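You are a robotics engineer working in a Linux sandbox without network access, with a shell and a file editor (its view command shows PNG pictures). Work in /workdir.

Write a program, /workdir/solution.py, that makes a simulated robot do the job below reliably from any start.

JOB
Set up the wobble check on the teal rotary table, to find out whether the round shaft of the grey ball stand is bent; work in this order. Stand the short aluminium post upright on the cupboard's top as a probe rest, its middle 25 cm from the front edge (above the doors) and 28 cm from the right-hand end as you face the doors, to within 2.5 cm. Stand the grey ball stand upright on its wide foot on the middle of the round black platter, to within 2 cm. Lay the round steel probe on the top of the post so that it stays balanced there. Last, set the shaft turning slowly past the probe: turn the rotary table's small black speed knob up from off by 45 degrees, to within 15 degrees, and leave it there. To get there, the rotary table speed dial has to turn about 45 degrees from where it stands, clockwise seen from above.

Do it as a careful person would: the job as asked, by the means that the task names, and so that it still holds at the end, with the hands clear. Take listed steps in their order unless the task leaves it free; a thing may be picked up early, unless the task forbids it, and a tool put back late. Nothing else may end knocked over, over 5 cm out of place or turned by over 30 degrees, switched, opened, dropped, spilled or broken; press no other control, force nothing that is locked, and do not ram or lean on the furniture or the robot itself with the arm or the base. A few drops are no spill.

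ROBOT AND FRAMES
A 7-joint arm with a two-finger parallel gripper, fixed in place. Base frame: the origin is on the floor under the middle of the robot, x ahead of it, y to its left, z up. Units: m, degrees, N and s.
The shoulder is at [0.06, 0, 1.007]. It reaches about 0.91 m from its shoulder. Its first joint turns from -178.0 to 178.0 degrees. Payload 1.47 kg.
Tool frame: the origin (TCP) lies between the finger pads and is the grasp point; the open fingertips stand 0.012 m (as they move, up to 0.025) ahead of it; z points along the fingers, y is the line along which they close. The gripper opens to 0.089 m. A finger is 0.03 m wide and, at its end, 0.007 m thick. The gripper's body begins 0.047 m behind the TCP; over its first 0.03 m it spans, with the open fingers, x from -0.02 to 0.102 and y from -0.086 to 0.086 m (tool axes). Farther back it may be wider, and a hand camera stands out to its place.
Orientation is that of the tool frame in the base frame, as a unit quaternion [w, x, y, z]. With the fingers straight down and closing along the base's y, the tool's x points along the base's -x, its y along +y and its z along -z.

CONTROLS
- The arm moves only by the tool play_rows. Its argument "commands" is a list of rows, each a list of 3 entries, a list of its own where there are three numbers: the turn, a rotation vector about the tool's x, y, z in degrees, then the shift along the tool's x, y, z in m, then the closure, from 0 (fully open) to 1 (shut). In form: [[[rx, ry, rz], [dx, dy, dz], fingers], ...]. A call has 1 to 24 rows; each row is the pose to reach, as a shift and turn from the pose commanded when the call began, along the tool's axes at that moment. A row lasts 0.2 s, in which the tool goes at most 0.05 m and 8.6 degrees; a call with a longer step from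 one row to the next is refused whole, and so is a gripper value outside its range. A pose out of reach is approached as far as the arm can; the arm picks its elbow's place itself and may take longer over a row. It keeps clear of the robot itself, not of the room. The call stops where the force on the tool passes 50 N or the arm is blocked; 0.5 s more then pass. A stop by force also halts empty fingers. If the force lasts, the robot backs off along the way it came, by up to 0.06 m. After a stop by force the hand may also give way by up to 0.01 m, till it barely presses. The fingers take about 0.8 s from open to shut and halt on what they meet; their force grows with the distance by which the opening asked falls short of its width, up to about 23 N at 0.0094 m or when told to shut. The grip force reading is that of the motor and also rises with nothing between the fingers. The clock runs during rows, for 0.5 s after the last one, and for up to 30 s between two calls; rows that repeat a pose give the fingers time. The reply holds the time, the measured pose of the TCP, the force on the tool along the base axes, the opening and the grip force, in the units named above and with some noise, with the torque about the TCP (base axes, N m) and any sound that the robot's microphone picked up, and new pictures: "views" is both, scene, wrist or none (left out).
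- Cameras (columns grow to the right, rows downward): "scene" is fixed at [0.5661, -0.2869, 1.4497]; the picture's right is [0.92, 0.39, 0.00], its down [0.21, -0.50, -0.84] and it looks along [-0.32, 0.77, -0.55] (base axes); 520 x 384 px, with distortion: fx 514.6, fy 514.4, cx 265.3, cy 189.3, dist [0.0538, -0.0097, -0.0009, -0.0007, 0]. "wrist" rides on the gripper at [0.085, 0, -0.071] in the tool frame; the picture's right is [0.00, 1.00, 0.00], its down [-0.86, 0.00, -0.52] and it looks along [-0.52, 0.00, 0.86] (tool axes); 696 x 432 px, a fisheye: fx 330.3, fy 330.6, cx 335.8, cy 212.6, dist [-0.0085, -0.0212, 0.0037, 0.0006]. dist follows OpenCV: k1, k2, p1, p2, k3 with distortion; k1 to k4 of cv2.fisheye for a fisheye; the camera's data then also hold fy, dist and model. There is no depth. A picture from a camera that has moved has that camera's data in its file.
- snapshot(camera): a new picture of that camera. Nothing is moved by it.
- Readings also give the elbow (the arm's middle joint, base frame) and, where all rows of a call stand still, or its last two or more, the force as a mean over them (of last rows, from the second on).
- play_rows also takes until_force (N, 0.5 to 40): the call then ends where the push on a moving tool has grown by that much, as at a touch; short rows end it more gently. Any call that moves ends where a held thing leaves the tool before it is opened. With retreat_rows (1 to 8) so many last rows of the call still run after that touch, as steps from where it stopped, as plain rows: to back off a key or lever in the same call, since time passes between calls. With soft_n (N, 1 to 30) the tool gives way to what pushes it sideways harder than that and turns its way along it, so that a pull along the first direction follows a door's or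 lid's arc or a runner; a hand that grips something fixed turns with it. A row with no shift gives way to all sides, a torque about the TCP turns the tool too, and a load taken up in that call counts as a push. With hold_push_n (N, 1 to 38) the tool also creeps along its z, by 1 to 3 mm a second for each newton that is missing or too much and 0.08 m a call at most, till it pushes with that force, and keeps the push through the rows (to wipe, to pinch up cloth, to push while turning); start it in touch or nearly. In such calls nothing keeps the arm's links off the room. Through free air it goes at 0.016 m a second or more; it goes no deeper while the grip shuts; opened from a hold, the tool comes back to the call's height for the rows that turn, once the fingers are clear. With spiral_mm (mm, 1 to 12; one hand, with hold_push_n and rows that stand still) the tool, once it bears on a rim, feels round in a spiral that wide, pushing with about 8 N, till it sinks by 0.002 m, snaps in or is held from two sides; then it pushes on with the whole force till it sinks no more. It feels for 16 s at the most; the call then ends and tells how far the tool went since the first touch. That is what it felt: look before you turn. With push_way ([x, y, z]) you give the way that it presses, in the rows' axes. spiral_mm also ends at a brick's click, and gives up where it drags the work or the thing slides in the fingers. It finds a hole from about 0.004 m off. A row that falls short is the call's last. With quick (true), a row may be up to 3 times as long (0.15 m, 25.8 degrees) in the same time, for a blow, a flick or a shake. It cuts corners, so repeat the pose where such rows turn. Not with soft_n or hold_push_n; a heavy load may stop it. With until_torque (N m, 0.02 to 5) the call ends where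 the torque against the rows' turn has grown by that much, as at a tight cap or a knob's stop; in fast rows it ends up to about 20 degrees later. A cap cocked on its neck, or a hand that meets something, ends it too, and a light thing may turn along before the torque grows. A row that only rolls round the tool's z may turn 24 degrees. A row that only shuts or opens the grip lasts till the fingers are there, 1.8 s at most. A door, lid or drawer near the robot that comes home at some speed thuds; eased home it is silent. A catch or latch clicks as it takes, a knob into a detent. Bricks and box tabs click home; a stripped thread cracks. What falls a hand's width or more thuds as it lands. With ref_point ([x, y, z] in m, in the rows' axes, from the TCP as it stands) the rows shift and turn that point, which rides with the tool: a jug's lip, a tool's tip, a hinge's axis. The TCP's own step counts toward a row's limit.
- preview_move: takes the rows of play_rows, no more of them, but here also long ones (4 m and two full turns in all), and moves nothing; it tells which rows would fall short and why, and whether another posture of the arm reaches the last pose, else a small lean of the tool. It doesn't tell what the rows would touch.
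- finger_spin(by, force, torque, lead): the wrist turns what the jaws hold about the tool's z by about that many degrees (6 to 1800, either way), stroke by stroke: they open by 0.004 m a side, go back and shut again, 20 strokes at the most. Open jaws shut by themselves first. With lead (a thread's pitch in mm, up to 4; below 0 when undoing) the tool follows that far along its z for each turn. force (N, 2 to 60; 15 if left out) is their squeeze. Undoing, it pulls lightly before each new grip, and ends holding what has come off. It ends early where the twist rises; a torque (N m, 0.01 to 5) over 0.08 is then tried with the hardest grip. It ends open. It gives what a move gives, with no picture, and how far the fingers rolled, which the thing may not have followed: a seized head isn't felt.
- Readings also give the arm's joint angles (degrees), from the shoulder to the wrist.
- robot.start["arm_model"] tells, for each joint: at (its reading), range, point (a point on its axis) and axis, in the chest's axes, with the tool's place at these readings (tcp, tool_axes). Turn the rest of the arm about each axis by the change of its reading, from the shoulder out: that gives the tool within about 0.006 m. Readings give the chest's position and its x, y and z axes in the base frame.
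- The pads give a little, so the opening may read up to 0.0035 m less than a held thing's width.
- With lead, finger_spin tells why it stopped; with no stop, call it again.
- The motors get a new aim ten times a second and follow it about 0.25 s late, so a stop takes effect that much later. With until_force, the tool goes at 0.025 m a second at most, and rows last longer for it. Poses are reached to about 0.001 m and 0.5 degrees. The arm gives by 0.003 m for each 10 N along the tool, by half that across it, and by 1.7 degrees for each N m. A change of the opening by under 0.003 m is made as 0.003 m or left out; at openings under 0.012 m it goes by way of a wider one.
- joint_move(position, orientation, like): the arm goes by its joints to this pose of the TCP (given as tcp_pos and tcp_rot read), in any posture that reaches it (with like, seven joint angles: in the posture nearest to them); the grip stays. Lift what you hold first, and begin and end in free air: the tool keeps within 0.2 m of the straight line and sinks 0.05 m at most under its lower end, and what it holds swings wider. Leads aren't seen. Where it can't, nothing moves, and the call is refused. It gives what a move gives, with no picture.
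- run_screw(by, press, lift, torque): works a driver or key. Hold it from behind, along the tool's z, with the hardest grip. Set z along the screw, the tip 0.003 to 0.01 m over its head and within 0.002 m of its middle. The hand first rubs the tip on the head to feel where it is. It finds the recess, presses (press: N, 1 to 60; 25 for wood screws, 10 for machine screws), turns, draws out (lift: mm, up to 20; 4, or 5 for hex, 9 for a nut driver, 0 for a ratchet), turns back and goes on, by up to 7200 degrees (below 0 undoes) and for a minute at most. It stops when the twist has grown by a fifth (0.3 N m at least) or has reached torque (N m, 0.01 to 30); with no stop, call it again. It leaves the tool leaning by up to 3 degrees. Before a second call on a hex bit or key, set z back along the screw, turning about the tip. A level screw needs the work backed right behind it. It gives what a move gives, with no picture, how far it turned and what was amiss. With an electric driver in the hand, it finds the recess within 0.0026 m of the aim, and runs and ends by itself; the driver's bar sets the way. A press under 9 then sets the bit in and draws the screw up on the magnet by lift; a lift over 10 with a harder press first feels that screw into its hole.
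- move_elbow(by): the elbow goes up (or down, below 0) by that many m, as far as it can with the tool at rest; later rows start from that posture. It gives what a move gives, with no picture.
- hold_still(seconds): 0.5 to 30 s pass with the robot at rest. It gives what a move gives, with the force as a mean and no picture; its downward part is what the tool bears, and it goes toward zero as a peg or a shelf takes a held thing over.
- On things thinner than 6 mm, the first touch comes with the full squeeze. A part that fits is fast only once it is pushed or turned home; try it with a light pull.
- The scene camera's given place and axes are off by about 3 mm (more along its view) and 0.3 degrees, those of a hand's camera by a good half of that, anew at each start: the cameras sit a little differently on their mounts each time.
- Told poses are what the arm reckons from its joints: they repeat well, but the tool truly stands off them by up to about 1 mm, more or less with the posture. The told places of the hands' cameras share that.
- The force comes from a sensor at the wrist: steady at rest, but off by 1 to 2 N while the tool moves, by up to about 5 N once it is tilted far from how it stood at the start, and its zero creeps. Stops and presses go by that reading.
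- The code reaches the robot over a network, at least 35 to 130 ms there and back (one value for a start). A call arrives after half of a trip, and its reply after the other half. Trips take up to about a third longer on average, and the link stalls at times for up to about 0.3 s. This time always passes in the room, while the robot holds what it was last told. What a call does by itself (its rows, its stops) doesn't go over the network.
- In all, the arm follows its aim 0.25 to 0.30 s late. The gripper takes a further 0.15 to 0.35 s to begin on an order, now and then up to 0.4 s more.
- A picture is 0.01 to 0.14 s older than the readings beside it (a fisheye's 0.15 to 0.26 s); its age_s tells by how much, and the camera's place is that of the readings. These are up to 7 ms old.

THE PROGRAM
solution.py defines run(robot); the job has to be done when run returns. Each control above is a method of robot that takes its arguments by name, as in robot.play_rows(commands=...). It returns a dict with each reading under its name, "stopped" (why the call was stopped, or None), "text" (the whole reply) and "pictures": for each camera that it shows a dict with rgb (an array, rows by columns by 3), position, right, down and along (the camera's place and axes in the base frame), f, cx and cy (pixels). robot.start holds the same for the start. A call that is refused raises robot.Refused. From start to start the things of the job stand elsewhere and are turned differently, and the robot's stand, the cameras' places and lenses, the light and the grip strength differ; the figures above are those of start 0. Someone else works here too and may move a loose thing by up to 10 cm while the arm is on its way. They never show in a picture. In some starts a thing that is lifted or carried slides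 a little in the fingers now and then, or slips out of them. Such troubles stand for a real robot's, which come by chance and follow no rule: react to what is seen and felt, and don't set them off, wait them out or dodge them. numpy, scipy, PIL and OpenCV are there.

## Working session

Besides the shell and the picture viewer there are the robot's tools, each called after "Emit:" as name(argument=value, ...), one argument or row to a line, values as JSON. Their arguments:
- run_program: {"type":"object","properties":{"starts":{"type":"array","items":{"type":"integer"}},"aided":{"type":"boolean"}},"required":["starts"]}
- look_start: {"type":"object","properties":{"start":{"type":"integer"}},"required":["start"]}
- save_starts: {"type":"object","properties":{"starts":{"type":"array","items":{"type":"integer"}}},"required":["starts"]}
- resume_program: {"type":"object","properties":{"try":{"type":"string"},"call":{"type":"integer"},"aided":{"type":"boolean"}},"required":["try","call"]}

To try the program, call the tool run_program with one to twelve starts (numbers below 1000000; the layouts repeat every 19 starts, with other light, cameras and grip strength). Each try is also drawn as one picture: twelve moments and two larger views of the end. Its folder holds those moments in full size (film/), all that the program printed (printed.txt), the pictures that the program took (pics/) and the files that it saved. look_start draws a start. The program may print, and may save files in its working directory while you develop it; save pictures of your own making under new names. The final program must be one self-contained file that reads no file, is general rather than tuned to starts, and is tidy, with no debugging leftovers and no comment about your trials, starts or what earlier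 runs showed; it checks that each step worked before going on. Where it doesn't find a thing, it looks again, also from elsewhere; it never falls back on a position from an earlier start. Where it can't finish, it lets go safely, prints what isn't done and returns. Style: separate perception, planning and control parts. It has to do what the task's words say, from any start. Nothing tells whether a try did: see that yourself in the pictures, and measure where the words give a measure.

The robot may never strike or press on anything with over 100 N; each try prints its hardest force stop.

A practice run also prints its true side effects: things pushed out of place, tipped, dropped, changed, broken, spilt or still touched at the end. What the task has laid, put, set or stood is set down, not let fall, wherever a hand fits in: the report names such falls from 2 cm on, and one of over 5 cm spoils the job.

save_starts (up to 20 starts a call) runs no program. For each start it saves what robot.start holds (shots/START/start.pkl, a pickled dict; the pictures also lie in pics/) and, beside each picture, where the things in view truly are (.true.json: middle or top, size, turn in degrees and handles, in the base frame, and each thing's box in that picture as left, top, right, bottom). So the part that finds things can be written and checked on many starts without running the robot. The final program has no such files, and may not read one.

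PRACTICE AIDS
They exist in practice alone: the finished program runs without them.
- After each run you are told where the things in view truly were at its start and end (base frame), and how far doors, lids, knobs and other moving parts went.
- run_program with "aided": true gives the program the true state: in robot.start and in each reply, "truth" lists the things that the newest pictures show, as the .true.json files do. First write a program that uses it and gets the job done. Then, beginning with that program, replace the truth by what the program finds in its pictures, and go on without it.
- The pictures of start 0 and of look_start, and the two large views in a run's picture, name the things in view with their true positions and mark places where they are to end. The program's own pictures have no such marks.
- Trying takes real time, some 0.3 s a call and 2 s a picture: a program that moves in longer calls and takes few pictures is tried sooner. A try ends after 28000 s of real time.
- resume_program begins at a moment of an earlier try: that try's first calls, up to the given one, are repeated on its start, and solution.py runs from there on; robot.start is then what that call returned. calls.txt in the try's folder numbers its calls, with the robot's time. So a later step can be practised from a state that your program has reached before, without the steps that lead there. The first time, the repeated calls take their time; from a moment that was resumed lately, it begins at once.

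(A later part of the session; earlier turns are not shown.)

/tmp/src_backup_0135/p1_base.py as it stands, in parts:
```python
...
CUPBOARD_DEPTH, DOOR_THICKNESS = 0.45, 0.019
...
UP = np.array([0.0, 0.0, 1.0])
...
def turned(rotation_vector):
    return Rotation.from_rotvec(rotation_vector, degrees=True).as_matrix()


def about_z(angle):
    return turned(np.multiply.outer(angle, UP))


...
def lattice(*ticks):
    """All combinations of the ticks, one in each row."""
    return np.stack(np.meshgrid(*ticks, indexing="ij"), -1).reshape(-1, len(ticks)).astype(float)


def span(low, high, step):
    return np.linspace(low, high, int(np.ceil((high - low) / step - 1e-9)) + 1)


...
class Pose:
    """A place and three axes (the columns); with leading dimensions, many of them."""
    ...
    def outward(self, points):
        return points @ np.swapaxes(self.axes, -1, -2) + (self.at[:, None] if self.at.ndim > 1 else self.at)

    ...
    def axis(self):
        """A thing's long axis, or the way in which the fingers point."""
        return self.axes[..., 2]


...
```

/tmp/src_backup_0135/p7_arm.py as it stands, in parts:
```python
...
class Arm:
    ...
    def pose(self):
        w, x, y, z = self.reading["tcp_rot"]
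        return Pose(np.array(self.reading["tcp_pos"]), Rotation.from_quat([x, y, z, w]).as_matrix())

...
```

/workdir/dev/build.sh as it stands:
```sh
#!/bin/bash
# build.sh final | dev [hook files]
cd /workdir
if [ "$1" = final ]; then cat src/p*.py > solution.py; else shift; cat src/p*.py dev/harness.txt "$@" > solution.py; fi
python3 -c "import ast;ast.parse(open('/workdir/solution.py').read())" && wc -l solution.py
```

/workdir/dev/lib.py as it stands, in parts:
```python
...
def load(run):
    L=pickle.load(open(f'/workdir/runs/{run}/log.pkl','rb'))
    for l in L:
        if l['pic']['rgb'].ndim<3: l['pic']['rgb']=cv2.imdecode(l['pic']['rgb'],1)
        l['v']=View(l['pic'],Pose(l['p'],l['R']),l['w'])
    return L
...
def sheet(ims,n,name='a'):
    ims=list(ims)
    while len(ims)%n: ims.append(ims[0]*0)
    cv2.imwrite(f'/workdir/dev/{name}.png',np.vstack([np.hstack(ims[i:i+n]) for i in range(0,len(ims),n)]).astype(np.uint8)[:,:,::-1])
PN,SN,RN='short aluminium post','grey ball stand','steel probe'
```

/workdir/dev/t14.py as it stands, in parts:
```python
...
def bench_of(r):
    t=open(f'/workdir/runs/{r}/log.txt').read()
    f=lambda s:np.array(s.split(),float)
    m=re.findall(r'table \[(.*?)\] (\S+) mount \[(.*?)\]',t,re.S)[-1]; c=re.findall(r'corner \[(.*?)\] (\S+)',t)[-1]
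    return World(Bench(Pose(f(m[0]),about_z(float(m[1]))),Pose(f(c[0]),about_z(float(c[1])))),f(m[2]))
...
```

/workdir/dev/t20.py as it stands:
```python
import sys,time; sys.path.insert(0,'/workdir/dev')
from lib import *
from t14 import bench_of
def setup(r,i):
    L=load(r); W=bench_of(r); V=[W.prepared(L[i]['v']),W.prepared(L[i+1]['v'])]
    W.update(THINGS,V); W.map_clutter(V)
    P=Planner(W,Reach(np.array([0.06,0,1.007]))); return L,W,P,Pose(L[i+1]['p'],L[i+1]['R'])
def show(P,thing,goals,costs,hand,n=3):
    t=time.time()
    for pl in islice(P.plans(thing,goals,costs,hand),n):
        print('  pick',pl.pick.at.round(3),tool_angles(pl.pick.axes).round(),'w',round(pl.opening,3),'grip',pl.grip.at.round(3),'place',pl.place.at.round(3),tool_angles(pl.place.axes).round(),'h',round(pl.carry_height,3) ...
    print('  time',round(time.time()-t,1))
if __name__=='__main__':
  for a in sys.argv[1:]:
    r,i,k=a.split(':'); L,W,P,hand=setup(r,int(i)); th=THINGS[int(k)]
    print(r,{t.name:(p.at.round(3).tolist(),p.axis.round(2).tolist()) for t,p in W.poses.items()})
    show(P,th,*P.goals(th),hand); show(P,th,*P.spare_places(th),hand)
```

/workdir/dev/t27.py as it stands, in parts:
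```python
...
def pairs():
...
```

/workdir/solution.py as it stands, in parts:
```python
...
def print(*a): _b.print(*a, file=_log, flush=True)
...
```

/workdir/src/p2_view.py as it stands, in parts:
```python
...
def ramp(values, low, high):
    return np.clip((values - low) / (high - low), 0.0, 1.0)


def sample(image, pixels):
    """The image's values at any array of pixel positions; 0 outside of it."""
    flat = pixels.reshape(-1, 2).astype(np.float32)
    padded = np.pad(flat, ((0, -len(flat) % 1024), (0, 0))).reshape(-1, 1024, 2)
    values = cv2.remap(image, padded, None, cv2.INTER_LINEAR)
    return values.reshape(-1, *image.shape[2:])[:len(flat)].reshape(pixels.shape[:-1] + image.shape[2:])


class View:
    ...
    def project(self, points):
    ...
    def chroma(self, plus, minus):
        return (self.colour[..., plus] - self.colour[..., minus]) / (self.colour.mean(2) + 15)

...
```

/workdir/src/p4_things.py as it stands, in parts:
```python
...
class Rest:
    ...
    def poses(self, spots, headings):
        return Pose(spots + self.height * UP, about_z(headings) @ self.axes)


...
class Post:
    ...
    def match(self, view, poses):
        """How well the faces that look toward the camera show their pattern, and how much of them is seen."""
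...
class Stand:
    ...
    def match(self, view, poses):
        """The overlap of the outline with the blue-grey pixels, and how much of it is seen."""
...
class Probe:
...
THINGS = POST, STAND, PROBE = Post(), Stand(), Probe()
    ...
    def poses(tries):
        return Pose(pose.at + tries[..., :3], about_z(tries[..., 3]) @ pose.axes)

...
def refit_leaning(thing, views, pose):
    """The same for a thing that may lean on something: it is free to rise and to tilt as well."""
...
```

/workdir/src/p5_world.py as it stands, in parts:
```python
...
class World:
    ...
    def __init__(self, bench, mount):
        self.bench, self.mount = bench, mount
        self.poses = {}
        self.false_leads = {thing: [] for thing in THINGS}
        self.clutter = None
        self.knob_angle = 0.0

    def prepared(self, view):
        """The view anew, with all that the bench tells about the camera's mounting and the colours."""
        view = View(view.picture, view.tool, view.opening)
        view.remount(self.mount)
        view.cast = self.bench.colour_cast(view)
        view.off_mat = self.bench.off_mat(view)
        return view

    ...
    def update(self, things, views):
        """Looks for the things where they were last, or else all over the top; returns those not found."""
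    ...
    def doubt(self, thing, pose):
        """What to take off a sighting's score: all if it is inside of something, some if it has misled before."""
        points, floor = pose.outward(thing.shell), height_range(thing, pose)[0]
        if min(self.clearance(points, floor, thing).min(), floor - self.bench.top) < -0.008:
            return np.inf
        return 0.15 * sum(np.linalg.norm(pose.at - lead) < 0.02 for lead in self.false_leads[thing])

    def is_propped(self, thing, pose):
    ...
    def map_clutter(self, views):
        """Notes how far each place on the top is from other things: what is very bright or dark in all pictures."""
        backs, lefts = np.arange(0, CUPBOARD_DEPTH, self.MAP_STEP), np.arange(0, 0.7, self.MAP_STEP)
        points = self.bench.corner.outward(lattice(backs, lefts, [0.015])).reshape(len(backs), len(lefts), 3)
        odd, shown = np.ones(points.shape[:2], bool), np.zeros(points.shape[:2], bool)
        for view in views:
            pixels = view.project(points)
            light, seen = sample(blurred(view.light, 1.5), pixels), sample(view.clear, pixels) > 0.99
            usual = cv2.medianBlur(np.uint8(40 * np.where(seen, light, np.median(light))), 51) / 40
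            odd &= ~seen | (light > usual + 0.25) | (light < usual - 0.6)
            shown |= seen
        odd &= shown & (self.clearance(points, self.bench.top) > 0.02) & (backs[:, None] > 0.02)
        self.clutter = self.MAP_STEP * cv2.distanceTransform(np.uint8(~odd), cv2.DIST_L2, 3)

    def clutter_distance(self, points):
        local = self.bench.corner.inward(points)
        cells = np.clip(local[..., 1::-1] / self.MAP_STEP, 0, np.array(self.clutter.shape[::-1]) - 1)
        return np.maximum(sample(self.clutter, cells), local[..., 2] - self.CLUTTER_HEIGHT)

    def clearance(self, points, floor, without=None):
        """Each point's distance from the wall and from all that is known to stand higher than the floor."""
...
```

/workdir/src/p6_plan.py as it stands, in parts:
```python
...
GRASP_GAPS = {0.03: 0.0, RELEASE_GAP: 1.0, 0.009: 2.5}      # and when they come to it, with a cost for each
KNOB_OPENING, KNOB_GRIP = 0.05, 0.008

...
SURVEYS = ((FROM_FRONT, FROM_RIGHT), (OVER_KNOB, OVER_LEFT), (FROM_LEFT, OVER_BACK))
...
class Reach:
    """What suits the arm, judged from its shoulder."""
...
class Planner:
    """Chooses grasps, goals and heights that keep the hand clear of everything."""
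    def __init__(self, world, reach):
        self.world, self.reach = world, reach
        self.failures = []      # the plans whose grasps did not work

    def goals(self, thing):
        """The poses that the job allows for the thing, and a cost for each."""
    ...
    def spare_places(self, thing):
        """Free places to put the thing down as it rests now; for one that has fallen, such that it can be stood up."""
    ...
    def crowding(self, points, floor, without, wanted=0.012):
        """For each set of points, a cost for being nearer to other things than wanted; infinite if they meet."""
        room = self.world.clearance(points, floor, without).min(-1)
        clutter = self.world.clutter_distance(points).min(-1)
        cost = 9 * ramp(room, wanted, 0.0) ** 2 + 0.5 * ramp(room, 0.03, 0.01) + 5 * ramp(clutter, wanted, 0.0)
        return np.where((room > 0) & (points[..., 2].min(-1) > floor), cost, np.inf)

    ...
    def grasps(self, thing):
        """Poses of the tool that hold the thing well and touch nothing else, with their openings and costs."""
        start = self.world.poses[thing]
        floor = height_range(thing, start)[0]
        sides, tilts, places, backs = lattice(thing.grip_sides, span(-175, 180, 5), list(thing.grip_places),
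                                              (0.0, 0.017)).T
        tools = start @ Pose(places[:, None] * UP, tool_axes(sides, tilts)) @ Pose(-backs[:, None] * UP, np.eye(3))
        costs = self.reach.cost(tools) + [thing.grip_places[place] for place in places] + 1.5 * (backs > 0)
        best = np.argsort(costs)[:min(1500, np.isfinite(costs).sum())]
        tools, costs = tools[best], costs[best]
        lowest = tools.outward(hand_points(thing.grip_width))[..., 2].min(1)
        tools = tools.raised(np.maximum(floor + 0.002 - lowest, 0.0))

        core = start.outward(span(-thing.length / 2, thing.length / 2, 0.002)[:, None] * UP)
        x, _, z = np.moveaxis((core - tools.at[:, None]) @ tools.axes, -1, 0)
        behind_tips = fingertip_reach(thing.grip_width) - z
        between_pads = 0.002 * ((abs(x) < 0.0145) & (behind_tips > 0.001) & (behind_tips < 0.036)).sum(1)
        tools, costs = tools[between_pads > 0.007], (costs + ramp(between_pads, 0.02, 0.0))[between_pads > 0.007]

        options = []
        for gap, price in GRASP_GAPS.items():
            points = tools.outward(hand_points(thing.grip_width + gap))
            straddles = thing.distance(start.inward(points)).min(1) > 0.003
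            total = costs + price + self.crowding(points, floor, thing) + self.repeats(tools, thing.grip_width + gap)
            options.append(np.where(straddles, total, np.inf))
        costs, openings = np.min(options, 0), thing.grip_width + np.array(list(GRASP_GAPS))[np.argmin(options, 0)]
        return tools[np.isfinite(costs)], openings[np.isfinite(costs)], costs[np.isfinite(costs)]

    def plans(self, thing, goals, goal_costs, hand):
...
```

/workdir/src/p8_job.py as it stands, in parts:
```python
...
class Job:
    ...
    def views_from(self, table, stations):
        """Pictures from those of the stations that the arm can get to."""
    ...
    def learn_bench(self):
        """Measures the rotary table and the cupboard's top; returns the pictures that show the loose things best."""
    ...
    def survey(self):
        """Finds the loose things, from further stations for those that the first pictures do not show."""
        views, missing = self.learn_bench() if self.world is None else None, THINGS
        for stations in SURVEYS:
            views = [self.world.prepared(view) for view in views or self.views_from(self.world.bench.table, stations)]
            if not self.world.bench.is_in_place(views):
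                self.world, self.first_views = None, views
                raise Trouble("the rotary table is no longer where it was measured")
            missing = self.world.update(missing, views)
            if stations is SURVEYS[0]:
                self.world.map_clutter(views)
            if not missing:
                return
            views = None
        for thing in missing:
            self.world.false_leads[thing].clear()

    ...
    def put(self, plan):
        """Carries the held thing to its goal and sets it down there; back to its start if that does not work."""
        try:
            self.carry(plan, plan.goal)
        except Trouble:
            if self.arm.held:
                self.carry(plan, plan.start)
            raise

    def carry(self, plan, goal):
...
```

View /workdir/dev/a.png

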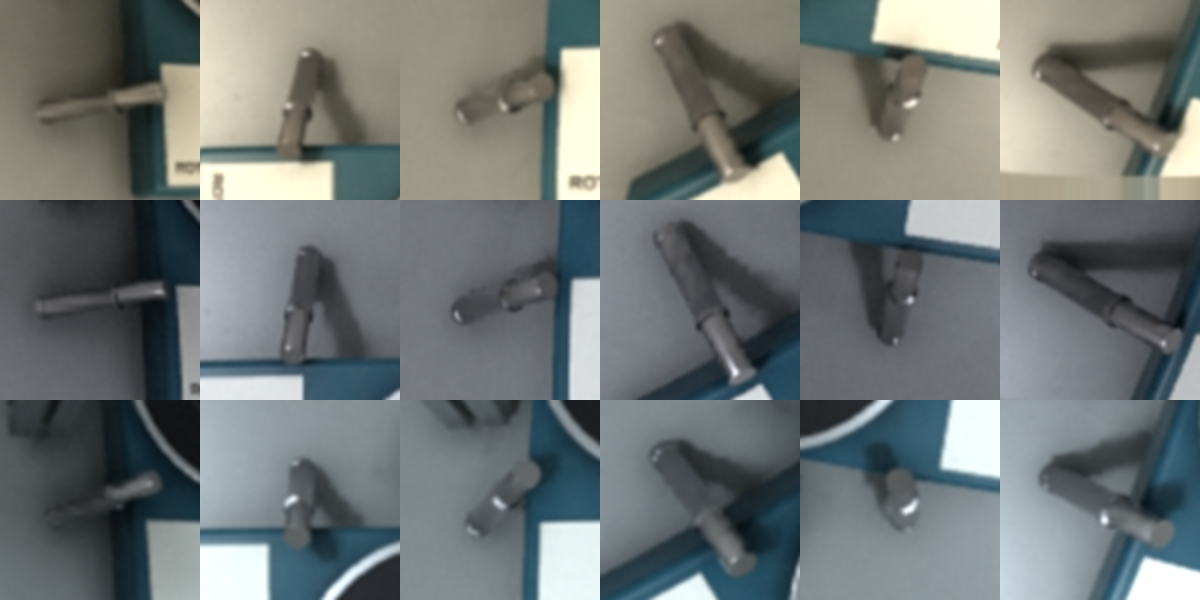

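```bash
cd /workdir; cat > dev/t35.py <<'EOF'
import sys; sys.path.insert(0,'/workdir/dev')
from t20 import *
CASES={'027_start46':18,'027_start49':18,'018_start42':22}
def true_pose(t): return Pose(np.array(t['centre']),about_z(t['yaw']+180)@turned([0,90-t['tilt'],0]))
if __name__=='__main__':
  for r,i in CASES.items():
    L=load(r); W=bench_of(r); V=[W.prepared(L[j]['v']) for j in range(i,i+6)]; p=true_pose(L[i]['truth'][RN])
    print(r,p.axis.round(2),[round(float(PROBE.match(v,p[None])[0][0]),2) for v in V])
    for k in (0,2,4):
        q,s=refit_leaning(PROBE,V[k:k+2],p); print('   ',k,(q.at-p.at).round(3),q.axis.round(2),round(s,2))
    a=span(-0.036,0.036,0.006)[:,None]*UP
    for v in V[:4]:
        px=v.project(p.outward(a)); print('     warm',(100*sample(v.warmth,px)).round().astype(int), 'blue',(100*sample(v.chroma(2,1),px)).round().astype(int))
EOF
OMP_NUM_THREADS=1 python3 dev/t35.py
```

```text
027_start46 [ 0.01 -0.59  0.81] [0.58, 0.26, 0.0, 0.44, 0.13, 0.05]
    0 [-0.001 -0.001 -0.   ] [ 0.03 -0.77  0.64] 0.58
    2 [ 0.001 -0.003  0.   ] [ 0.06 -0.82  0.56] 0.54
    4 [-0.004 -0.008 -0.005] [ 0.12 -0.2   0.97] 0.67
     warm [2 2 3 2 2 2 2 2 4 4 4 4 4] blue [ 0  0  0  0 -1 -1  0 -1 -1 -1 -1 -1 -1]
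     warm [2 2 2 1 1 1 2 3 3 3 4 4 4] blue [ 0  0  0  0  0 -1 -1 -1 -1 -1 -2 -2 -3]
     warm [1 1 1 1 1 2 2 3 3 3 3 4 4] blue [ 0  1  0  0  0  1  1  0  0 -1 -1 -1 -1]
     warm [2 2 2 2 2 1 2 2 4 4 4 4 4] blue [-1 -1  0 -1  0  0  1 -1 -1 -2 -1 -1  0]
027_start49 [-0.   -0.64  0.77] [0.72, 0.24, 0.0, 0.43, 0.0, 0.26]
    0 [0.001 0.001 0.   ] [ 0.02 -0.8   0.6 ] 0.62
    2 [ 0.002 -0.003 -0.005] [ 0.05 -0.84  0.55] 0.5
    4 [-0.001 -0.002 -0.009] [-0.01 -0.9   0.43] 0.48
     warm [3 3 3 3 3 3 2 2 3 4 3 4 4] blue [ 0  0  0  0  0  1  0 -1  0  0 -1  0 -1]
     warm [2 2 1 1 0 0 1 3 4 4 4 4 4] blue [ 1  2  1  2  2  1  2  1 -1 -1 -1 -1 -1]
     warm [0 1 1 1 1 1 2 3 3 4 4 3 3] blue [ 2  2  2  2  1  2  1 -1 -3 -2 -2 -2 -2]
     warm [3 4 1 2 1 2 1 3 4 4 3 4 3] blue [-1  1  0  0  1  1  1  1 -1 -1  0  0  1]
018_start42 [ 0.05 -0.47  0.88] [0.33, 0.0, 0.0, 0.26, 0.42, 0.12]
    0 [ 0.    -0.016  0.037] [ 0.1  -0.3   0.95] 0.49
    2 [-0.001 -0.016  0.028] [-0.36 -0.14  0.92] 0.45
    4 [ 0.003 -0.017  0.053] [ 0.06 -0.28  0.96] 0.65
     warm [0 0 0 1 0 0 0 1 3 3 4 5 4] blue [ 2  2  1  2  2  1  1  1  0 -1 -1 -1 -1]
     warm [ 0  0 -1  0  0  2  2  2  2  2  3  3  3] blue [ 1  1  1  1  1  1  1  1  0  0  0  0 -1]
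     warm [ 0  0 -1  0  1  3  3  0  0  1  2  2  3] blue [1 1 1 1 1 2 2 1 1 1 1 0 0]
     warm [ 0  0  0  1  1  0 -1  1  2  3  4  4  4] blue [ 2  2  3  2  2  2  2  1  0  0 -1 -1 -1]
```

```bash
cd /workdir; for r in 012_start23 012_start29 012_start31 012_start37 018_start42 027_start46 027_start49 027_start50; do echo "$r $(grep -c SHORT runs/$r/log.txt)"; grep -h "SHORT" -B1 -A1 runs/$r/log.txt | sed 's/ F\[[^]]*\]//; s/<bring//; s/<work//' | cut -c1-130 | head -3; done
```

```text
012_start23 1
Trouble: the ball stand is not where it was seen.
99 rise_to<let_go t203.9 p[0.5066,0.4014,1.0581] a[57.0,-13.0,-10.0] w0.0336 q[43,55,26,18,-34,120,-10]   SHORT
100 rise_to<views_from<survey t205.8 p[0.5049,0.3996,1.0646] a[57.0,-13.0,-10.0] w0.0336 q[46,54,9,18,-21,120,-12]   
012_start29 1
42 rise_to<carry<_drop_carry<put t94.9 p[0.5996,0.4054,0.9261] a[150.0,0.0,0.0] w0.0542 q[36,46,2,56,-2,77,-112]   
43 rise_to<views_from<survey t96.3 p[0.5981,0.4054,1.0136] a[150.0,-0.0,-0.0] w0.0542 q[36,59,2,19,-2,102,-112]   SHORT
44 set_opening<views_from<survey t97.6 p[0.598,0.4053,1.0135] a[150.0,0.0,-0.0] w0.0887 q[36,59,2,19,-2,102,-112]   
012_start31 1
168 rise_to<carry<_drop_carry<put t408.9 p[0.434,0.4381,0.9994] a[23.0,59.0,-0.0] w0.0255 q[32,20,44,118,82,-51,-60]   
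169 move<carry<_drop_carry<put t412.3 p[0.4866,0.3063,0.9994] a[-33.0,-0.0,0.0] w0.0255 q[33,53,8,32,174,-94,-109]   SHORT
170 move<carry<_drop_carry<put t415.3 p[0.4333,0.4385,0.9989] a[23.0,58.0,0.0] w0.0255 q[72,15,-1,119,89,-39,-58]   
012_start37 1
41 rise_to<carry<_drop_carry<put t94.6 p[0.5421,0.4667,0.928] a[150.0,5.0,-0.0] w0.0536 q[43,47,0,55,5,80,-108]   
42 rise_to<views_from<survey t95.9 p[0.5418,0.4661,1.0036] a[150.0,5.0,0.0] w0.0536 q[42,60,-1,18,5,103,-107]   SHORT
43 set_opening<views_from<survey t97.4 p[0.5416,0.466,1.0039] a[150.0,5.0,0.0] w0.0884 q[42,60,-1,18,6,103,-107]   
018_start42 6
61 set_opening<release<let_go t133.3 p[0.447,0.3723,1.0016] a[-90.0,54.0,10.0] w0.0141 q[-99,-67,111,41,9,121,122]   
62 rise_to<let_go<_w t134.4 p[0.4461,0.3705,1.0375] a[-90.0,53.0,10.0] w0.0141 q[-110,-69,113,20,9,132,120]   SHORT
63 rise_to<views_from<survey t135.2 p[0.4462,0.3691,1.0411] a[-90.0,54.0,10.0] w0.0141 q[-110,-69,113,20,9,133,120]   SHORT
027_start46 6
Trouble: the fingers met something on their way to the probe.
148 rise_to<let_go<_w t308.9 p[0.4744,0.5189,1.0341] a[90.0,-0.0,-0.0] w0.0464 q[58,56,-28,23,23,103,-44]   SHORT
149 rise_to<views_from<survey t309.7 p[0.4742,0.5184,1.0367] a[90.0,-0.0,-0.0] w0.0464 q[57,56,-28,23,23,103,-44]   SHORT
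027_start49 4
Trouble: the probe is not where it was seen.
99 rise_to<let_go<_w t208.9 p[0.4646,0.5596,1.0637] a[91.0,10.0,-0.0] w0.046 q[57,55,-24,21,28,98,-42]   SHORT
100 rise_to<views_from<survey t209.7 p[0.4638,0.5583,1.0656] a[91.0,10.0,-0.0] w0.046 q[56,55,-24,21,28,98,-42]   SHORT
027_start50 2
Trouble: the ball stand is not where it was seen.
51 rise_to<let_go<_w t114.0 p[0.4366,0.3853,1.02] a[90.0,-43.0,-0.0] w0.054 q[61,60,-14,23,-19,131,-48]   SHORT
52 rise_to<views_from<survey t115.7 p[0.4356,0.3849,1.0235] a[90.0,-43.0,-0.0] w0.054 q[61,59,-14,23,-19,132,-49]   SHORT
```

```bash
cd /workdir; python3 - <<'EOF'
def sub(p,a,b):
    s=open(p).read(); assert s.count(a)==1,(p,a,s.count(a)); open(p,'w').write(s.replace(a,b))
sub('src/p5_world.py','''        self.clutter = None
''','''        self.cells = np.arange(0, CUPBOARD_DEPTH, self.MAP_STEP), np.arange(0, 0.7, self.MAP_STEP)     # back, left
        self.clutter = np.ones([len(ticks) for ticks in self.cells], np.float32)
''')
sub('src/p5_world.py','''        backs, lefts = np.arange(0, CUPBOARD_DEPTH, self.MAP_STEP), np.arange(0, 0.7, self.MAP_STEP)
        points = self.bench.corner.outward(lattice(backs, lefts, [0.015])).reshape(len(backs), len(lefts), 3)
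''','''        points = self.bench.corner.outward(lattice(*self.cells, [0.015])).reshape(*self.clutter.shape, 3)
''')
sub('src/p5_world.py','''        odd &= shown & (self.clearance(points, self.bench.top) > 0.02) & (backs[:, None] > 0.02)
        self.clutter = self.MAP_STEP * cv2.distanceTransform(np.uint8(~odd), cv2.DIST_L2, 3)
''','''        shown &= (self.clearance(points, self.bench.top) > 0.02) & (self.cells[0][:, None] > 0.02)
        free = np.where(shown, ~odd, self.clutter > 0)
        self.clutter = self.MAP_STEP * cv2.distanceTransform(np.uint8(free), cv2.DIST_L2, 3)
''')
sub('src/p5_world.py','''        """What to take off a sighting's score: all if it is inside of something, some if it has misled before."""
''','''        """What to take off a sighting's score: all if it is inside of something, some if it may be mistaken."""
''')
sub('src/p5_world.py','''        return 0.15 * sum(np.linalg.norm(pose.at - lead) < 0.02 for lead in self.false_leads[thing])
''','''        misled = sum(np.linalg.norm(pose.at - lead) < 0.02 for lead in self.false_leads[thing])
        return 0.15 * misled + 0.25 * ramp(self.clutter_distance(points), 0.012, 0.006).mean()
''')
sub('src/p8_job.py','''        views, missing = self.learn_bench() if self.world is None else None, THINGS
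        for stations in SURVEYS:
            views = [self.world.prepared(view) for view in views or self.views_from(self.world.bench.table, stations)]
''','''        views = self.learn_bench() if self.world is None else None
        overview, missing = None, THINGS
        for stations in SURVEYS:
            views = [self.world.prepared(view) for view in views or self.views_from(self.world.bench.table, stations)]
''')
sub('src/p8_job.py','''            missing = self.world.update(missing, views)
            if stations is SURVEYS[0]:
                self.world.map_clutter(views)
            if not missing:
                return
''','''            overview, missing = overview or views, self.world.update(missing, views)
            if not missing:
                self.world.map_clutter(overview)
                return
''')
sub('src/p8_job.py','''            if self.arm.held:
                self.carry(plan, plan.start)
''','''            if self.arm.held:
                self.planner.failures.append(plan)
                self.carry(plan, plan.start)
''')
sub('src/p6_plan.py','''        return tools[np.isfinite(costs)], openings[np.isfinite(costs)], costs[np.isfinite(costs)]
''','''        good = costs < costs.min(initial=np.inf) + GRASP_LEEWAY
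        return tools[good], openings[good], costs[good]
''')
sub('src/p6_plan.py','''KNOB_OPENING, KNOB_GRIP''','''GRASP_LEEWAY = 4.5      # rather than use a grasp so much costlier than the best, a thing is first put aside
KNOB_OPENING, KNOB_GRIP''')
sub('src/p6_plan.py','''# the plans whose grasps did not work''','''# the plans that did not work''')
EOF
cat > dev/t36.py <<'EOF'
import sys,time; sys.path.insert(0,'/workdir/dev')
from t20 import *
def seq(r,pairs,th=None):
    L=load(r); W=bench_of(r)
    for i in pairs:
        V=[W.prepared(L[i]['v']),W.prepared(L[i+1]['v'])]; m=W.update(THINGS if i==pairs[0] or th else [PROBE],V)
        if not m: W.map_clutter(V)
        print(r,i,{t.name[:2]:(p.at.round(3).tolist(),round(float(W.doubt(t,p)),2)) for t,p in W.poses.items()})
    if th:
        P=Planner(W,Reach(np.array([0.06,0,1.007]))); hand=Pose(L[i+1]['p'],L[i+1]['R'])
        print('direct'); show(P,th,*P.goals(th),hand,1); print('aside'); show(P,th,*P.spare_places(th),hand,1)
    return L,W
if sys.argv[1]=='a':
    seq('027_start45',[2,14],STAND)
    L=load('014_start130'); I=[i for i,l in enumerate(L) if 'survey' in l['tag']]; seq('014_start130',I[2:12:2],PROBE)
else:
  for r in ('027_start46','027_start49'):
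    L,W=seq(r,[2]); W.update(THINGS,[W.prepared(L[i]['v']) for i in (18,19)]); print(list(t.name for t in W.poses))
    for i in (20,22): print(i,W.update([PROBE],[W.prepared(L[j]['v']) for j in (i,i+1)]),W.poses.get(PROBE)); W.poses.pop(PROBE,0)
EOF
export OMP_NUM_THREADS=1; python3 dev/t36.py a > /tmp/a.txt & python3 dev/t36.py b | cut -c1-200; wait; cat /tmp/a.txt
```

```text
027_start46 2 {'po': ([0.496, 0.219, 0.924], 0.0), 'ba': ([0.456, 0.398, 0.851], 0.0), 'pr': ([0.393, 0.39, 0.828], 0.0)}
['post', 'ball stand']
20 [<S.Probe object at 0x7f68672e02f0>] None
22 [] Pose(at=array([0.47506453, 0.5436655 , 0.828     ]), axes=array([[ 6.95508868e-18, -9.99509316e-01,  3.13229348e-02],
       [ 2.21935651e-16,  3.13229348e-02,  9.99509316e-01],
       [-1.00000000e+00,  0.00000000e+00,  2.22044605e-16]]))
027_start49 2 {'po': ([0.501, 0.263, 0.924], 0.0), 'ba': ([0.439, 0.352, 0.851], 0.0), 'pr': ([0.316, 0.39, 0.828], 0.0)}
['post', 'ball stand']
20 [<S.Probe object at 0x7f68672e02f0>] None
22 [<S.Probe object at 0x7f68672e02f0>] None
027_start45 2 {'po': ([0.579, 0.227, 0.924], 0.0), 'ba': ([0.494, 0.419, 0.851], 0.0), 'pr': ([0.4, 0.401, 0.828], 0.0)}
027_start45 14 {'po': ([0.526, 0.349, 0.86], 0.0), 'ba': ([0.496, 0.477, 0.839], 0.0), 'pr': ([0.38, 0.396, 0.828], 0.0)}
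direct
  pick [0.48  0.472 0.849] [19. 58.  0.] w 0.054 grip [-0.013  0.     0.014] place [0.529 0.207 0.929] [-75. -45.  -0.] h 1.001
  time 1.3
aside
  pick [0.48  0.472 0.851] [19. 18.  0.] w 0.054 grip [-0.015  0.     0.013] place [0.589 0.46  0.851] [-0. 18.  0.] h 0.893
  time 1.6
014_start130 2 {'po': ([0.574, 0.28, 0.92], 0.0), 'ba': ([0.395, 0.362, 0.847], 0.0), 'pr': ([0.345, 0.267, 0.824], 0.0)}
014_start130 4 {'po': ([0.575, 0.28, 0.92], 0.0), 'ba': ([0.396, 0.362, 0.847], 0.0), 'pr': ([0.344, 0.27, 0.824], 0.0)}
014_start130 8 {'ba': ([0.396, 0.362, 0.847], 0.0), 'pr': ([0.344, 0.269, 0.824], 0.0), 'po': ([0.476, 0.333, 0.856], 0.0)}
014_start130 12 {'po': ([0.476, 0.334, 0.856], 0.0), 'pr': ([0.344, 0.27, 0.824], 0.0), 'ba': ([0.568, 0.241, 0.911], 0.0)}
014_start130 16 {'po': ([0.476, 0.334, 0.856], 0.0), 'ba': ([0.567, 0.241, 0.911], 0.0), 'pr': ([0.346, 0.359, 0.824], 0.0)}
direct
  pick [0.346 0.359 0.843] [49.  0. -0.] w 0.046 grip [-0.019  0.     0.   ] place [0.476 0.334 0.923] [-45.   0.  -0.] h 0.935
  time 1.0
aside
  pick [0.346 0.359 0.843] [49.  0. -0.] w 0.046 grip [-0.019  0.     0.   ] place [0.349 0.321 0.843] [60.  0. -0.] h 0.885
  time 1.4
```

```bash
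cd /workdir; cat > dev/t37.py <<'EOF'
import sys,time; sys.path.insert(0,'/workdir/dev')
from t20 import *
ims=[]
for r,pairs in (('027_start45',[2,14]),('027_start46',[2]),('014_start130',[2])):
    L=load(r); W=bench_of(r)
    for i in pairs:
        V=[W.prepared(L[i]['v']),W.prepared(L[i+1]['v'])]; W.update(THINGS,V); W.map_clutter(V)
        pts=W.bench.corner.outward(lattice(np.arange(0,0.45,0.0015),np.arange(0.25,0.7,0.0015),[0.015])).reshape(300,300,3)
        im=np.clip(sample(V[0].rgb,V[0].project(pts))*1.2,0,255); d=W.clutter_distance(pts)
        im[d<0.002]=im[d<0.002]*[1,0.5,0.5]; im[abs(d-0.012)<0.0008]=(0,255,0)
        if r!='014_start130':
            for x in (0.37,0.47): im[(abs(pts[...,0]-x)<0.001)&(abs(pts[...,1]-0.54)<0.045)]=(0,0,255)
        ims.append(im[::-1,::-1])
sheet(ims,4)
EOF
OMP_NUM_THREADS=1 python3 dev/t37.py; python3 -c "
import json
for t in json.load(open('/workdir/shots/409/pics/000_wrist.true.json'))['things']:
    if 'charger' in t['name']: print({k:v for k,v in t.items() if k!='box'})" | cut -c1-200
```

```text
(no output)
```

View /workdir/dev/a.png

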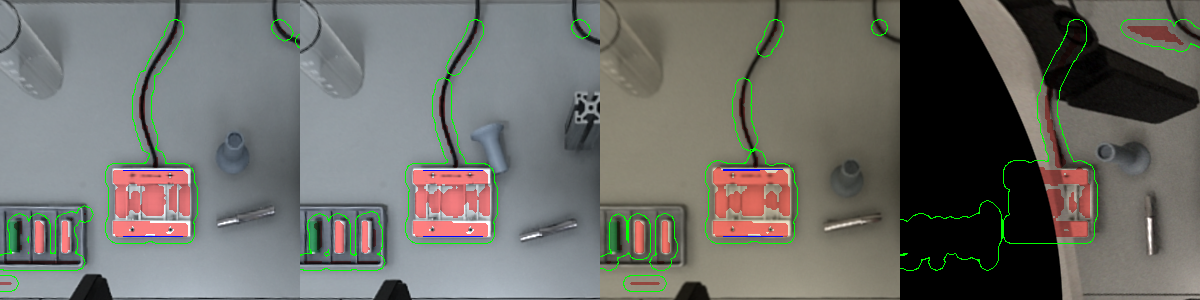

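```bash
cd /workdir; python3 - <<'EOF'
def sub(p,a,b):
    s=open(p).read(); assert s.count(a)==1,(p,a,s.count(a)); open(p,'w').write(s.replace(a,b))
sub('src/p5_world.py','''        free = np.where(shown, ~odd, self.clutter > 0)
        self.clutter = self.MAP_STEP * cv2.distanceTransform(np.uint8(free), cv2.DIST_L2, 3)
''','''        taken = cv2.morphologyEx(np.uint8(np.where(shown, odd, self.clutter < 0)), cv2.MORPH_CLOSE, np.ones((5, 5)))
        outside, inside = (cv2.distanceTransform(mask, cv2.DIST_L2, 3) for mask in (1 - taken, taken))
        self.clutter = self.MAP_STEP * np.where(taken, 0.5 - inside, outside - 0.5)
''')
sub('src/p5_world.py','ramp(self.clutter_distance(points), 0.012, 0.006)','ramp(self.clutter_distance(points), 0.014, 0.007)')
sub('src/p6_plan.py','''        cost = 9 * ramp(room, wanted, 0.0) ** 2 + 0.5 * ramp(room, 0.03, 0.01) + 5 * ramp(clutter, wanted, 0.0)
''','''        cost = (9 * ramp(room, wanted, 0.0) ** 2 + 0.5 * ramp(room, 0.03, 0.01)
                + 5 * ramp(clutter, wanted, 0.0) + 10 * ramp(clutter, 0.0, -0.01))
''')
EOF
export OMP_NUM_THREADS=1; python3 dev/t36.py a > /tmp/a.txt & python3 dev/t36.py b | cut -c1-200; wait; cat /tmp/a.txt
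```

```text
027_start46 2 {'po': ([0.496, 0.219, 0.924], 0.0), 'ba': ([0.456, 0.398, 0.851], 0.0), 'pr': ([0.393, 0.39, 0.828], 0.0)}
['post', 'ball stand']
20 [<S.Probe object at 0x7f7d223dc2f0>] None
22 [<S.Probe object at 0x7f7d223dc2f0>] None
027_start49 2 {'po': ([0.501, 0.263, 0.924], 0.0), 'ba': ([0.439, 0.352, 0.851], 0.0), 'pr': ([0.316, 0.39, 0.828], 0.0)}
['post', 'ball stand']
20 [<S.Probe object at 0x7f7d223dc2f0>] None
22 [<S.Probe object at 0x7f7d223dc2f0>] None
027_start45 2 {'po': ([0.579, 0.227, 0.924], 0.0), 'ba': ([0.494, 0.419, 0.851], 0.0), 'pr': ([0.4, 0.401, 0.828], 0.0)}
027_start45 14 {'po': ([0.526, 0.349, 0.86], 0.0), 'ba': ([0.496, 0.477, 0.839], 0.01), 'pr': ([0.38, 0.396, 0.828], 0.0)}
direct
  time 1.1
aside
  pick [0.491 0.476 0.851] [19. 18.  0.] w 0.038 grip [-0.012 -0.     0.002] place [0.601 0.46  0.851] [-0. 18.  0.] h 0.893
  time 1.4
014_start130 2 {'po': ([0.574, 0.28, 0.92], 0.0), 'ba': ([0.395, 0.362, 0.847], 0.0), 'pr': ([0.345, 0.267, 0.824], 0.0)}
014_start130 4 {'po': ([0.575, 0.28, 0.92], 0.0), 'ba': ([0.396, 0.362, 0.847], 0.0), 'pr': ([0.344, 0.27, 0.824], 0.0)}
014_start130 8 {'ba': ([0.396, 0.362, 0.847], 0.0), 'pr': ([0.344, 0.269, 0.824], 0.0), 'po': ([0.476, 0.333, 0.856], 0.0)}
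014_start130 12 {'po': ([0.476, 0.334, 0.856], 0.0), 'pr': ([0.344, 0.27, 0.824], 0.0), 'ba': ([0.568, 0.241, 0.911], 0.0)}
014_start130 16 {'po': ([0.476, 0.334, 0.856], 0.0), 'ba': ([0.567, 0.241, 0.911], 0.0), 'pr': ([0.346, 0.359, 0.824], 0.0)}
direct
  pick [0.346 0.359 0.843] [49.  0. -0.] w 0.025 grip [-0.019  0.     0.   ] place [0.476 0.334 0.923] [-45.   0.  -0.] h 0.935
  time 1.2
aside
  pick [0.346 0.359 0.843] [49.  0. -0.] w 0.025 grip [-0.019  0.     0.   ] place [0.349 0.321 0.843] [60.  0. -0.] h 0.885
  time 1.5
```

```bash
cd /workdir; grep -n "FORCED" -A9 runs/018_start45/log.txt | cut -c1-110; sed -n '50,60p' runs/018_start45/calls.txt | cut -c1-100
cat > dev/hook_resume.txt <<'EOF'
# dev only: fill in what a resumed start lacks
_run0 = run
def run(robot):
    s = robot.start
    _b.print(sorted(s.keys())[:30] if 'arm_model' not in s else 'has arm_model')
    s['pictures'] = {c: robot.snapshot(camera=c)['pictures'][c] for c in ('scene', 'wrist')}
    _run0(robot)
EOF
dev/build.sh dev dev/hook_resume.txt
```

```text
53:FORCED ball stand [-0.113  0.109]
54-41 set_opening<_drop_carry<put<bring t92.5 p[0.4123,0.3285,0.9673] a[105.0,0.0,-0.0] F[0.2,0.1,-0.1] w0.036
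55-Trouble: the ball stand slipped out of the fingers.
56-42 rise_to<let_go<work<_w t94.6 p[0.4117,0.3288,1.0716] a[105.0,0.0,-0.0] F[-0.1,0.4,-0.5] w0.0361 q[55,0,-
57-43 set_opening<views_from<survey<work t96.3 p[0.4118,0.3287,1.0716] a[105.0,0.0,-0.0] F[-0.1,0.5,-0.1] w0.0
58-44 fly<views_from<survey<work<_w t100.0 p[0.3019,0.4393,1.1413] a[0.0,38.0,-0.0] F[1.2,0.8,-2.9] w0.0889 q[
59-45 SNAP 10 view<views_from<survey<work<_w  P[0.527,0.352,0.86]/90/0 S[0.49,0.343,0.839]/-149/103 R[0.42,0.4
60-46 fly<views_from<survey<work<_w t104.1 p[0.4856,0.2313,1.1148] a[90.0,30.0,-0.0] F[0.8,-1.3,1.5] w0.0889 q
61-47 SNAP 11 view<views_from<survey<work<_w  P[0.527,0.352,0.86]/90/0 S[0.49,0.343,0.839]/-149/103 R[0.42,0.4
62-      refit post [0.528,0.351,0.859] ax[0.0,0.0,1.0] 0.75
50 122.8 s snapshot
51 124.8 s play_rows
52 124.9 s snapshot
53 129.8 s play_rows
54 131.2 s play_rows
55 132.0 s play_rows
56 133.5 s play_rows
57 134.8 s play_rows
58 136.1 s play_rows
59 141.5 s play_rows
60 143.6 s play_rows
1715 solution.py
```

Emit:
resume_program(
  try="018_start45",
  call=44,
  aided=true,
)

```text
start 45: the program ran to its end; ended at 454 s after 166 calls; force stops 0; side effects: none; picture: runs/028_start45/film.png
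truly, at the start (base frame, m): short aluminium post middle [0.579, 0.227, 0.924], turned 111.0 degrees; side cupboard top top [0.506, 0.72, 0.82], turned -90.0 degrees; grey ball stand middle [0.494, 0.42, 0.851], turned -73.0 degrees; platter top top [0.525, 0.22, 0.884], turned 180.0 degrees; steel probe middle [0.4, 0.401, 0.828], turned -76.0 degrees; short post top top [0.579, 0.227, 0.964], turned 99.0 degrees; rotary table speed dial middle [0.4, 0.22, 0.887], turned to 0.0 degrees (shut 0.0, open 180.0); rotary table platter middle [0.525, 0.22, 0.88], turned to -0.0 degrees (shut 0.0, open 360.0); rotary table middle [0.48, 0.22, 0.847], turned 180.0 degrees
truly, at the end (base frame, m): short aluminium post middle [0.526, 0.352, 0.86], turned 90.0 degrees; side cupboard top top [0.506, 0.72, 0.82], turned -90.0 degrees; grey ball stand middle [0.526, 0.211, 0.915], turned 112.0 degrees; platter top top [0.525, 0.22, 0.884], turned -179.0 degrees; steel probe middle [0.527, 0.349, 0.908], turned -90.0 degrees; short post top top [0.526, 0.352, 0.9], turned 78.0 degrees; rotary table speed dial middle [0.4, 0.22, 0.887], turned to 45.4 degrees (shut 0.0, open 180.0); rotary table platter middle [0.525, 0.22, 0.88], turned to 0.9 degrees (shut 0.0, open 360.0); rotary table middle [0.48, 0.22, 0.847], turned 180.0 degrees; rotary table plug middle [0.738, 0.36, 0.95], turned -90.0 degrees; rotary table cord middle [0.681, 0.304, 0.845]; charger plug middle [0.738, 0.5, 0.95], turned -90.0 degrees; right charger spring contact middle [0.396, 0.512, 0.844], slid to -0.0 (shut 0.0, open 0.003); battery charger middle [0.42, 0.54, 0.833], turned -180.0 degrees; charger cord middle [0.623, 0.53, 0.84]; left charger spring contact middle [0.396, 0.568, 0.844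], slid to -0.0 (shut 0.0, open 0.003)
truly, parts that move: rotary table speed dial turns from 0 (shut) to 180 (open) degrees: 0 at the start, 0 to 45.4 on the way, 45.4 at the end; rotary table platter turns from 0 (shut) to 360 (open) degrees: -0 at the start, -0 to 0.9 on the way, 0.9 at the end; right charger spring contact slides from 0 (shut) to 3 (open) mm: -0 at the start, -0 to -0 on the way, -0 at the end; left charger spring contact slides from 0 (shut) to 3 (open) mm: -0 at the start, -0 to -0 on the way, -0 at the end; right side cupboard door turns from 0 (shut) to 108 (open) degrees: 0 at the start, 0 to 0 on the way, 0 at the end
has arm_model
The wobble check is set up.; real 351; 0 slips
```

```bash
cd /workdir; grep "SNAP" runs/028_start45/log.txt | grep survey | sed 's/.*  P/P/' | uniq | cut -c1-130; dev/build.sh dev dev/hook_tight.txt
```

```text
P[0.527,0.352,0.86]/90/0 S[0.49,0.343,0.839]/-149/103 R[0.42,0.407,0.828]/-76/144
P[0.527,0.352,0.86]/90/0 S[0.49,0.343,0.839]/-149/103 R[0.366,0.398,0.828]/-60/146
P[0.546,0.459,0.86]/90/0 S[0.49,0.343,0.839]/-149/103 R[0.366,0.398,0.828]/-60/146
P[0.546,0.459,0.86]/90/0 S[0.33,0.548,0.839]/-62/103 R[0.366,0.398,0.828]/-60/146
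P[0.526,0.352,0.86]/90/0 S[0.33,0.548,0.839]/-62/103 R[0.366,0.398,0.828]/-60/146
P[0.526,0.352,0.86]/90/0 S[0.526,0.211,0.915]/112/0 R[0.366,0.398,0.828]/-60/146
P[0.526,0.352,0.86]/90/0 S[0.526,0.211,0.915]/112/0 R[0.527,0.349,0.908]/-90/146
1732 solution.py
```

Emit:
run_program(
  starts=[45,39],
  aided=true,
)

```text
start 45: the program ran to its end; ended at 259 s after 126 calls; force stops 0; side effects: none; picture: runs/029_start45/film.png
truly, at the start (base frame, m): short aluminium post middle [0.579, 0.227, 0.924], turned 111.0 degrees; side cupboard top top [0.506, 0.72, 0.82], turned -90.0 degrees; grey ball stand middle [0.494, 0.42, 0.851], turned -73.0 degrees; platter top top [0.525, 0.22, 0.884], turned 180.0 degrees; steel probe middle [0.4, 0.401, 0.828], turned -76.0 degrees; short post top top [0.579, 0.227, 0.964], turned 99.0 degrees; rotary table speed dial middle [0.4, 0.22, 0.887], turned to 0.0 degrees (shut 0.0, open 180.0); rotary table platter middle [0.525, 0.22, 0.88], turned to -0.0 degrees (shut 0.0, open 360.0); rotary table middle [0.48, 0.22, 0.847], turned 180.0 degrees
truly, at the end (base frame, m): short aluminium post middle [0.526, 0.35, 0.86], turned 90.0 degrees; side cupboard top top [0.506, 0.72, 0.82], turned -90.0 degrees; grey ball stand middle [0.525, 0.22, 0.915], turned -103.0 degrees; platter top top [0.525, 0.22, 0.884], turned -180.0 degrees; steel probe middle [0.526, 0.35, 0.908], turned -90.0 degrees; short post top top [0.526, 0.35, 0.9], turned 78.0 degrees; rotary table speed dial middle [0.4, 0.22, 0.887], turned to 47.9 degrees (shut 0.0, open 180.0); rotary table platter middle [0.525, 0.22, 0.88], turned to 0.3 degrees (shut 0.0, open 360.0); rotary table middle [0.48, 0.22, 0.847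], turned -180.0 degrees; rotary table plug middle [0.738, 0.36, 0.95], turned -90.0 degrees; rotary table cord middle [0.681, 0.304, 0.845]; charger plug middle [0.738, 0.5, 0.95], turned -90.0 degrees; right charger spring contact middle [0.396, 0.512, 0.844], slid to -0.0 (shut 0.0, open 0.003); battery charger middle [0.42, 0.54, 0.833], turned -180.0 degrees; charger cord middle [0.623, 0.53, 0.84]; left charger spring contact middle [0.396, 0.568, 0.844], slid to -0.0 (shut 0.0, open 0.003)
truly, parts that move: rotary table speed dial turns from 0 (shut) to 180 (open) degrees: 0 at the start, 0 to 47.9 on the way, 47.9 at the end; rotary table platter turns from 0 (shut) to 360 (open) degrees: -0 at the start, -0.1 to 0.3 on the way, 0.3 at the end; right charger spring contact slides from 0 (shut) to 3 (open) mm: -0 at the start, -0 to -0 on the way, -0 at the end; left charger spring contact slides from 0 (shut) to 3 (open) mm: -0 at the start, -0 to -0 on the way, -0 at the end; right side cupboard door turns from 0 (shut) to 108 (open) degrees: 0 at the start, 0 to 0 on the way, 0 at the end
FORCED ball stand [-0.054  0.094]; FORCED probe [-0.038  0.109]; The wobble check is set up.; real 186; 2 slips

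start 39: the program ran to its end; ended at 501 s after 230 calls; force stops 0; side effects: probe tipped; picture: runs/029_start39/film.png
truly, at the start (base frame, m): short aluminium post middle [0.492, 0.263, 0.924], turned -111.0 degrees; side cupboard top top [0.506, 0.77, 0.82], turned -90.0 degrees; grey ball stand middle [0.455, 0.423, 0.851], turned -155.0 degrees; platter top top [0.525, 0.27, 0.884], turned 180.0 degrees; steel probe middle [0.363, 0.45, 0.828], turned 12.0 degrees; short post top top [0.492, 0.263, 0.964], turned -123.0 degrees; rotary table speed dial middle [0.4, 0.27, 0.887], turned to 0.0 degrees (shut 0.0, open 180.0)
truly, at the end (base frame, m): short aluminium post middle [0.526, 0.4, 0.86], turned -90.0 degrees; side cupboard top top [0.506, 0.77, 0.82], turned -90.0 degrees; grey ball stand middle [0.524, 0.264, 0.915], turned -52.0 degrees; steel probe middle [0.5, 0.375, 0.858], turned 130.0 degrees; short post top top [0.526, 0.4, 0.9], turned -102.0 degrees; rotary table speed dial middle [0.4, 0.27, 0.887], turned to 0.0 degrees (shut 0.0, open 180.0); rotary table platter middle [0.525, 0.27, 0.88], turned to 1.3 degrees (shut 0.0, open 360.0); rotary table middle [0.48, 0.27, 0.847], turned 180.0 degrees; rotary table plug middle [0.738, 0.41, 0.95], turned -90.0 degrees; rotary table cord middle [0.681, 0.354, 0.845]; charger plug middle [0.738, 0.55, 0.95], turned -90.0 degrees; battery charger middle [0.421, 0.59, 0.833], turned -180.0 degrees; charger cord middle [0.624, 0.58, 0.84]; left charger spring contact middle [0.397, 0.618, 0.844], slid to -0.0 (shut 0.0, open 0.003); white rechargeable battery middle [0.37, 0.722, 0.831], turned 180.0 degrees; lab beaker middle [0.62, 0.77, 0.867], turned -90.0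 degrees
truly, parts that move: rotary table speed dial turns from 0 (shut) to 180 (open) degrees: 0 at the start, 0 to 0 on the way, 0 at the end; rotary table platter turns from 0 (shut) to 360 (open) degrees: 0 at the start, -0.7 to 1.3 on the way, 1.3 at the end; right charger spring contact slides from 0 (shut) to 3 (open) mm: -0 at the start, -0 to -0 on the way, -0 at the end; left charger spring contact slides from 0 (shut) to 3 (open) mm: -0 at the start, -0 to -0 on the way, -0 at the end; right side cupboard door turns from 0 (shut) to 108 (open) degrees: 0 at the start, 0 to 0 on the way, 0 at the end
FORCED ball stand [-0.046  0.107]; fingers met something on their way; ball stand is not where it was see; FORCED probe [-0.044  0.108]; probe is not where it was seen.; probe is not to be seen.; probe is not to be seen.; probe is not to be seen.; probe is not to be seen.; probe is not to be seen.; Not done: laying the probe on the ; real 399; 2 slips
```

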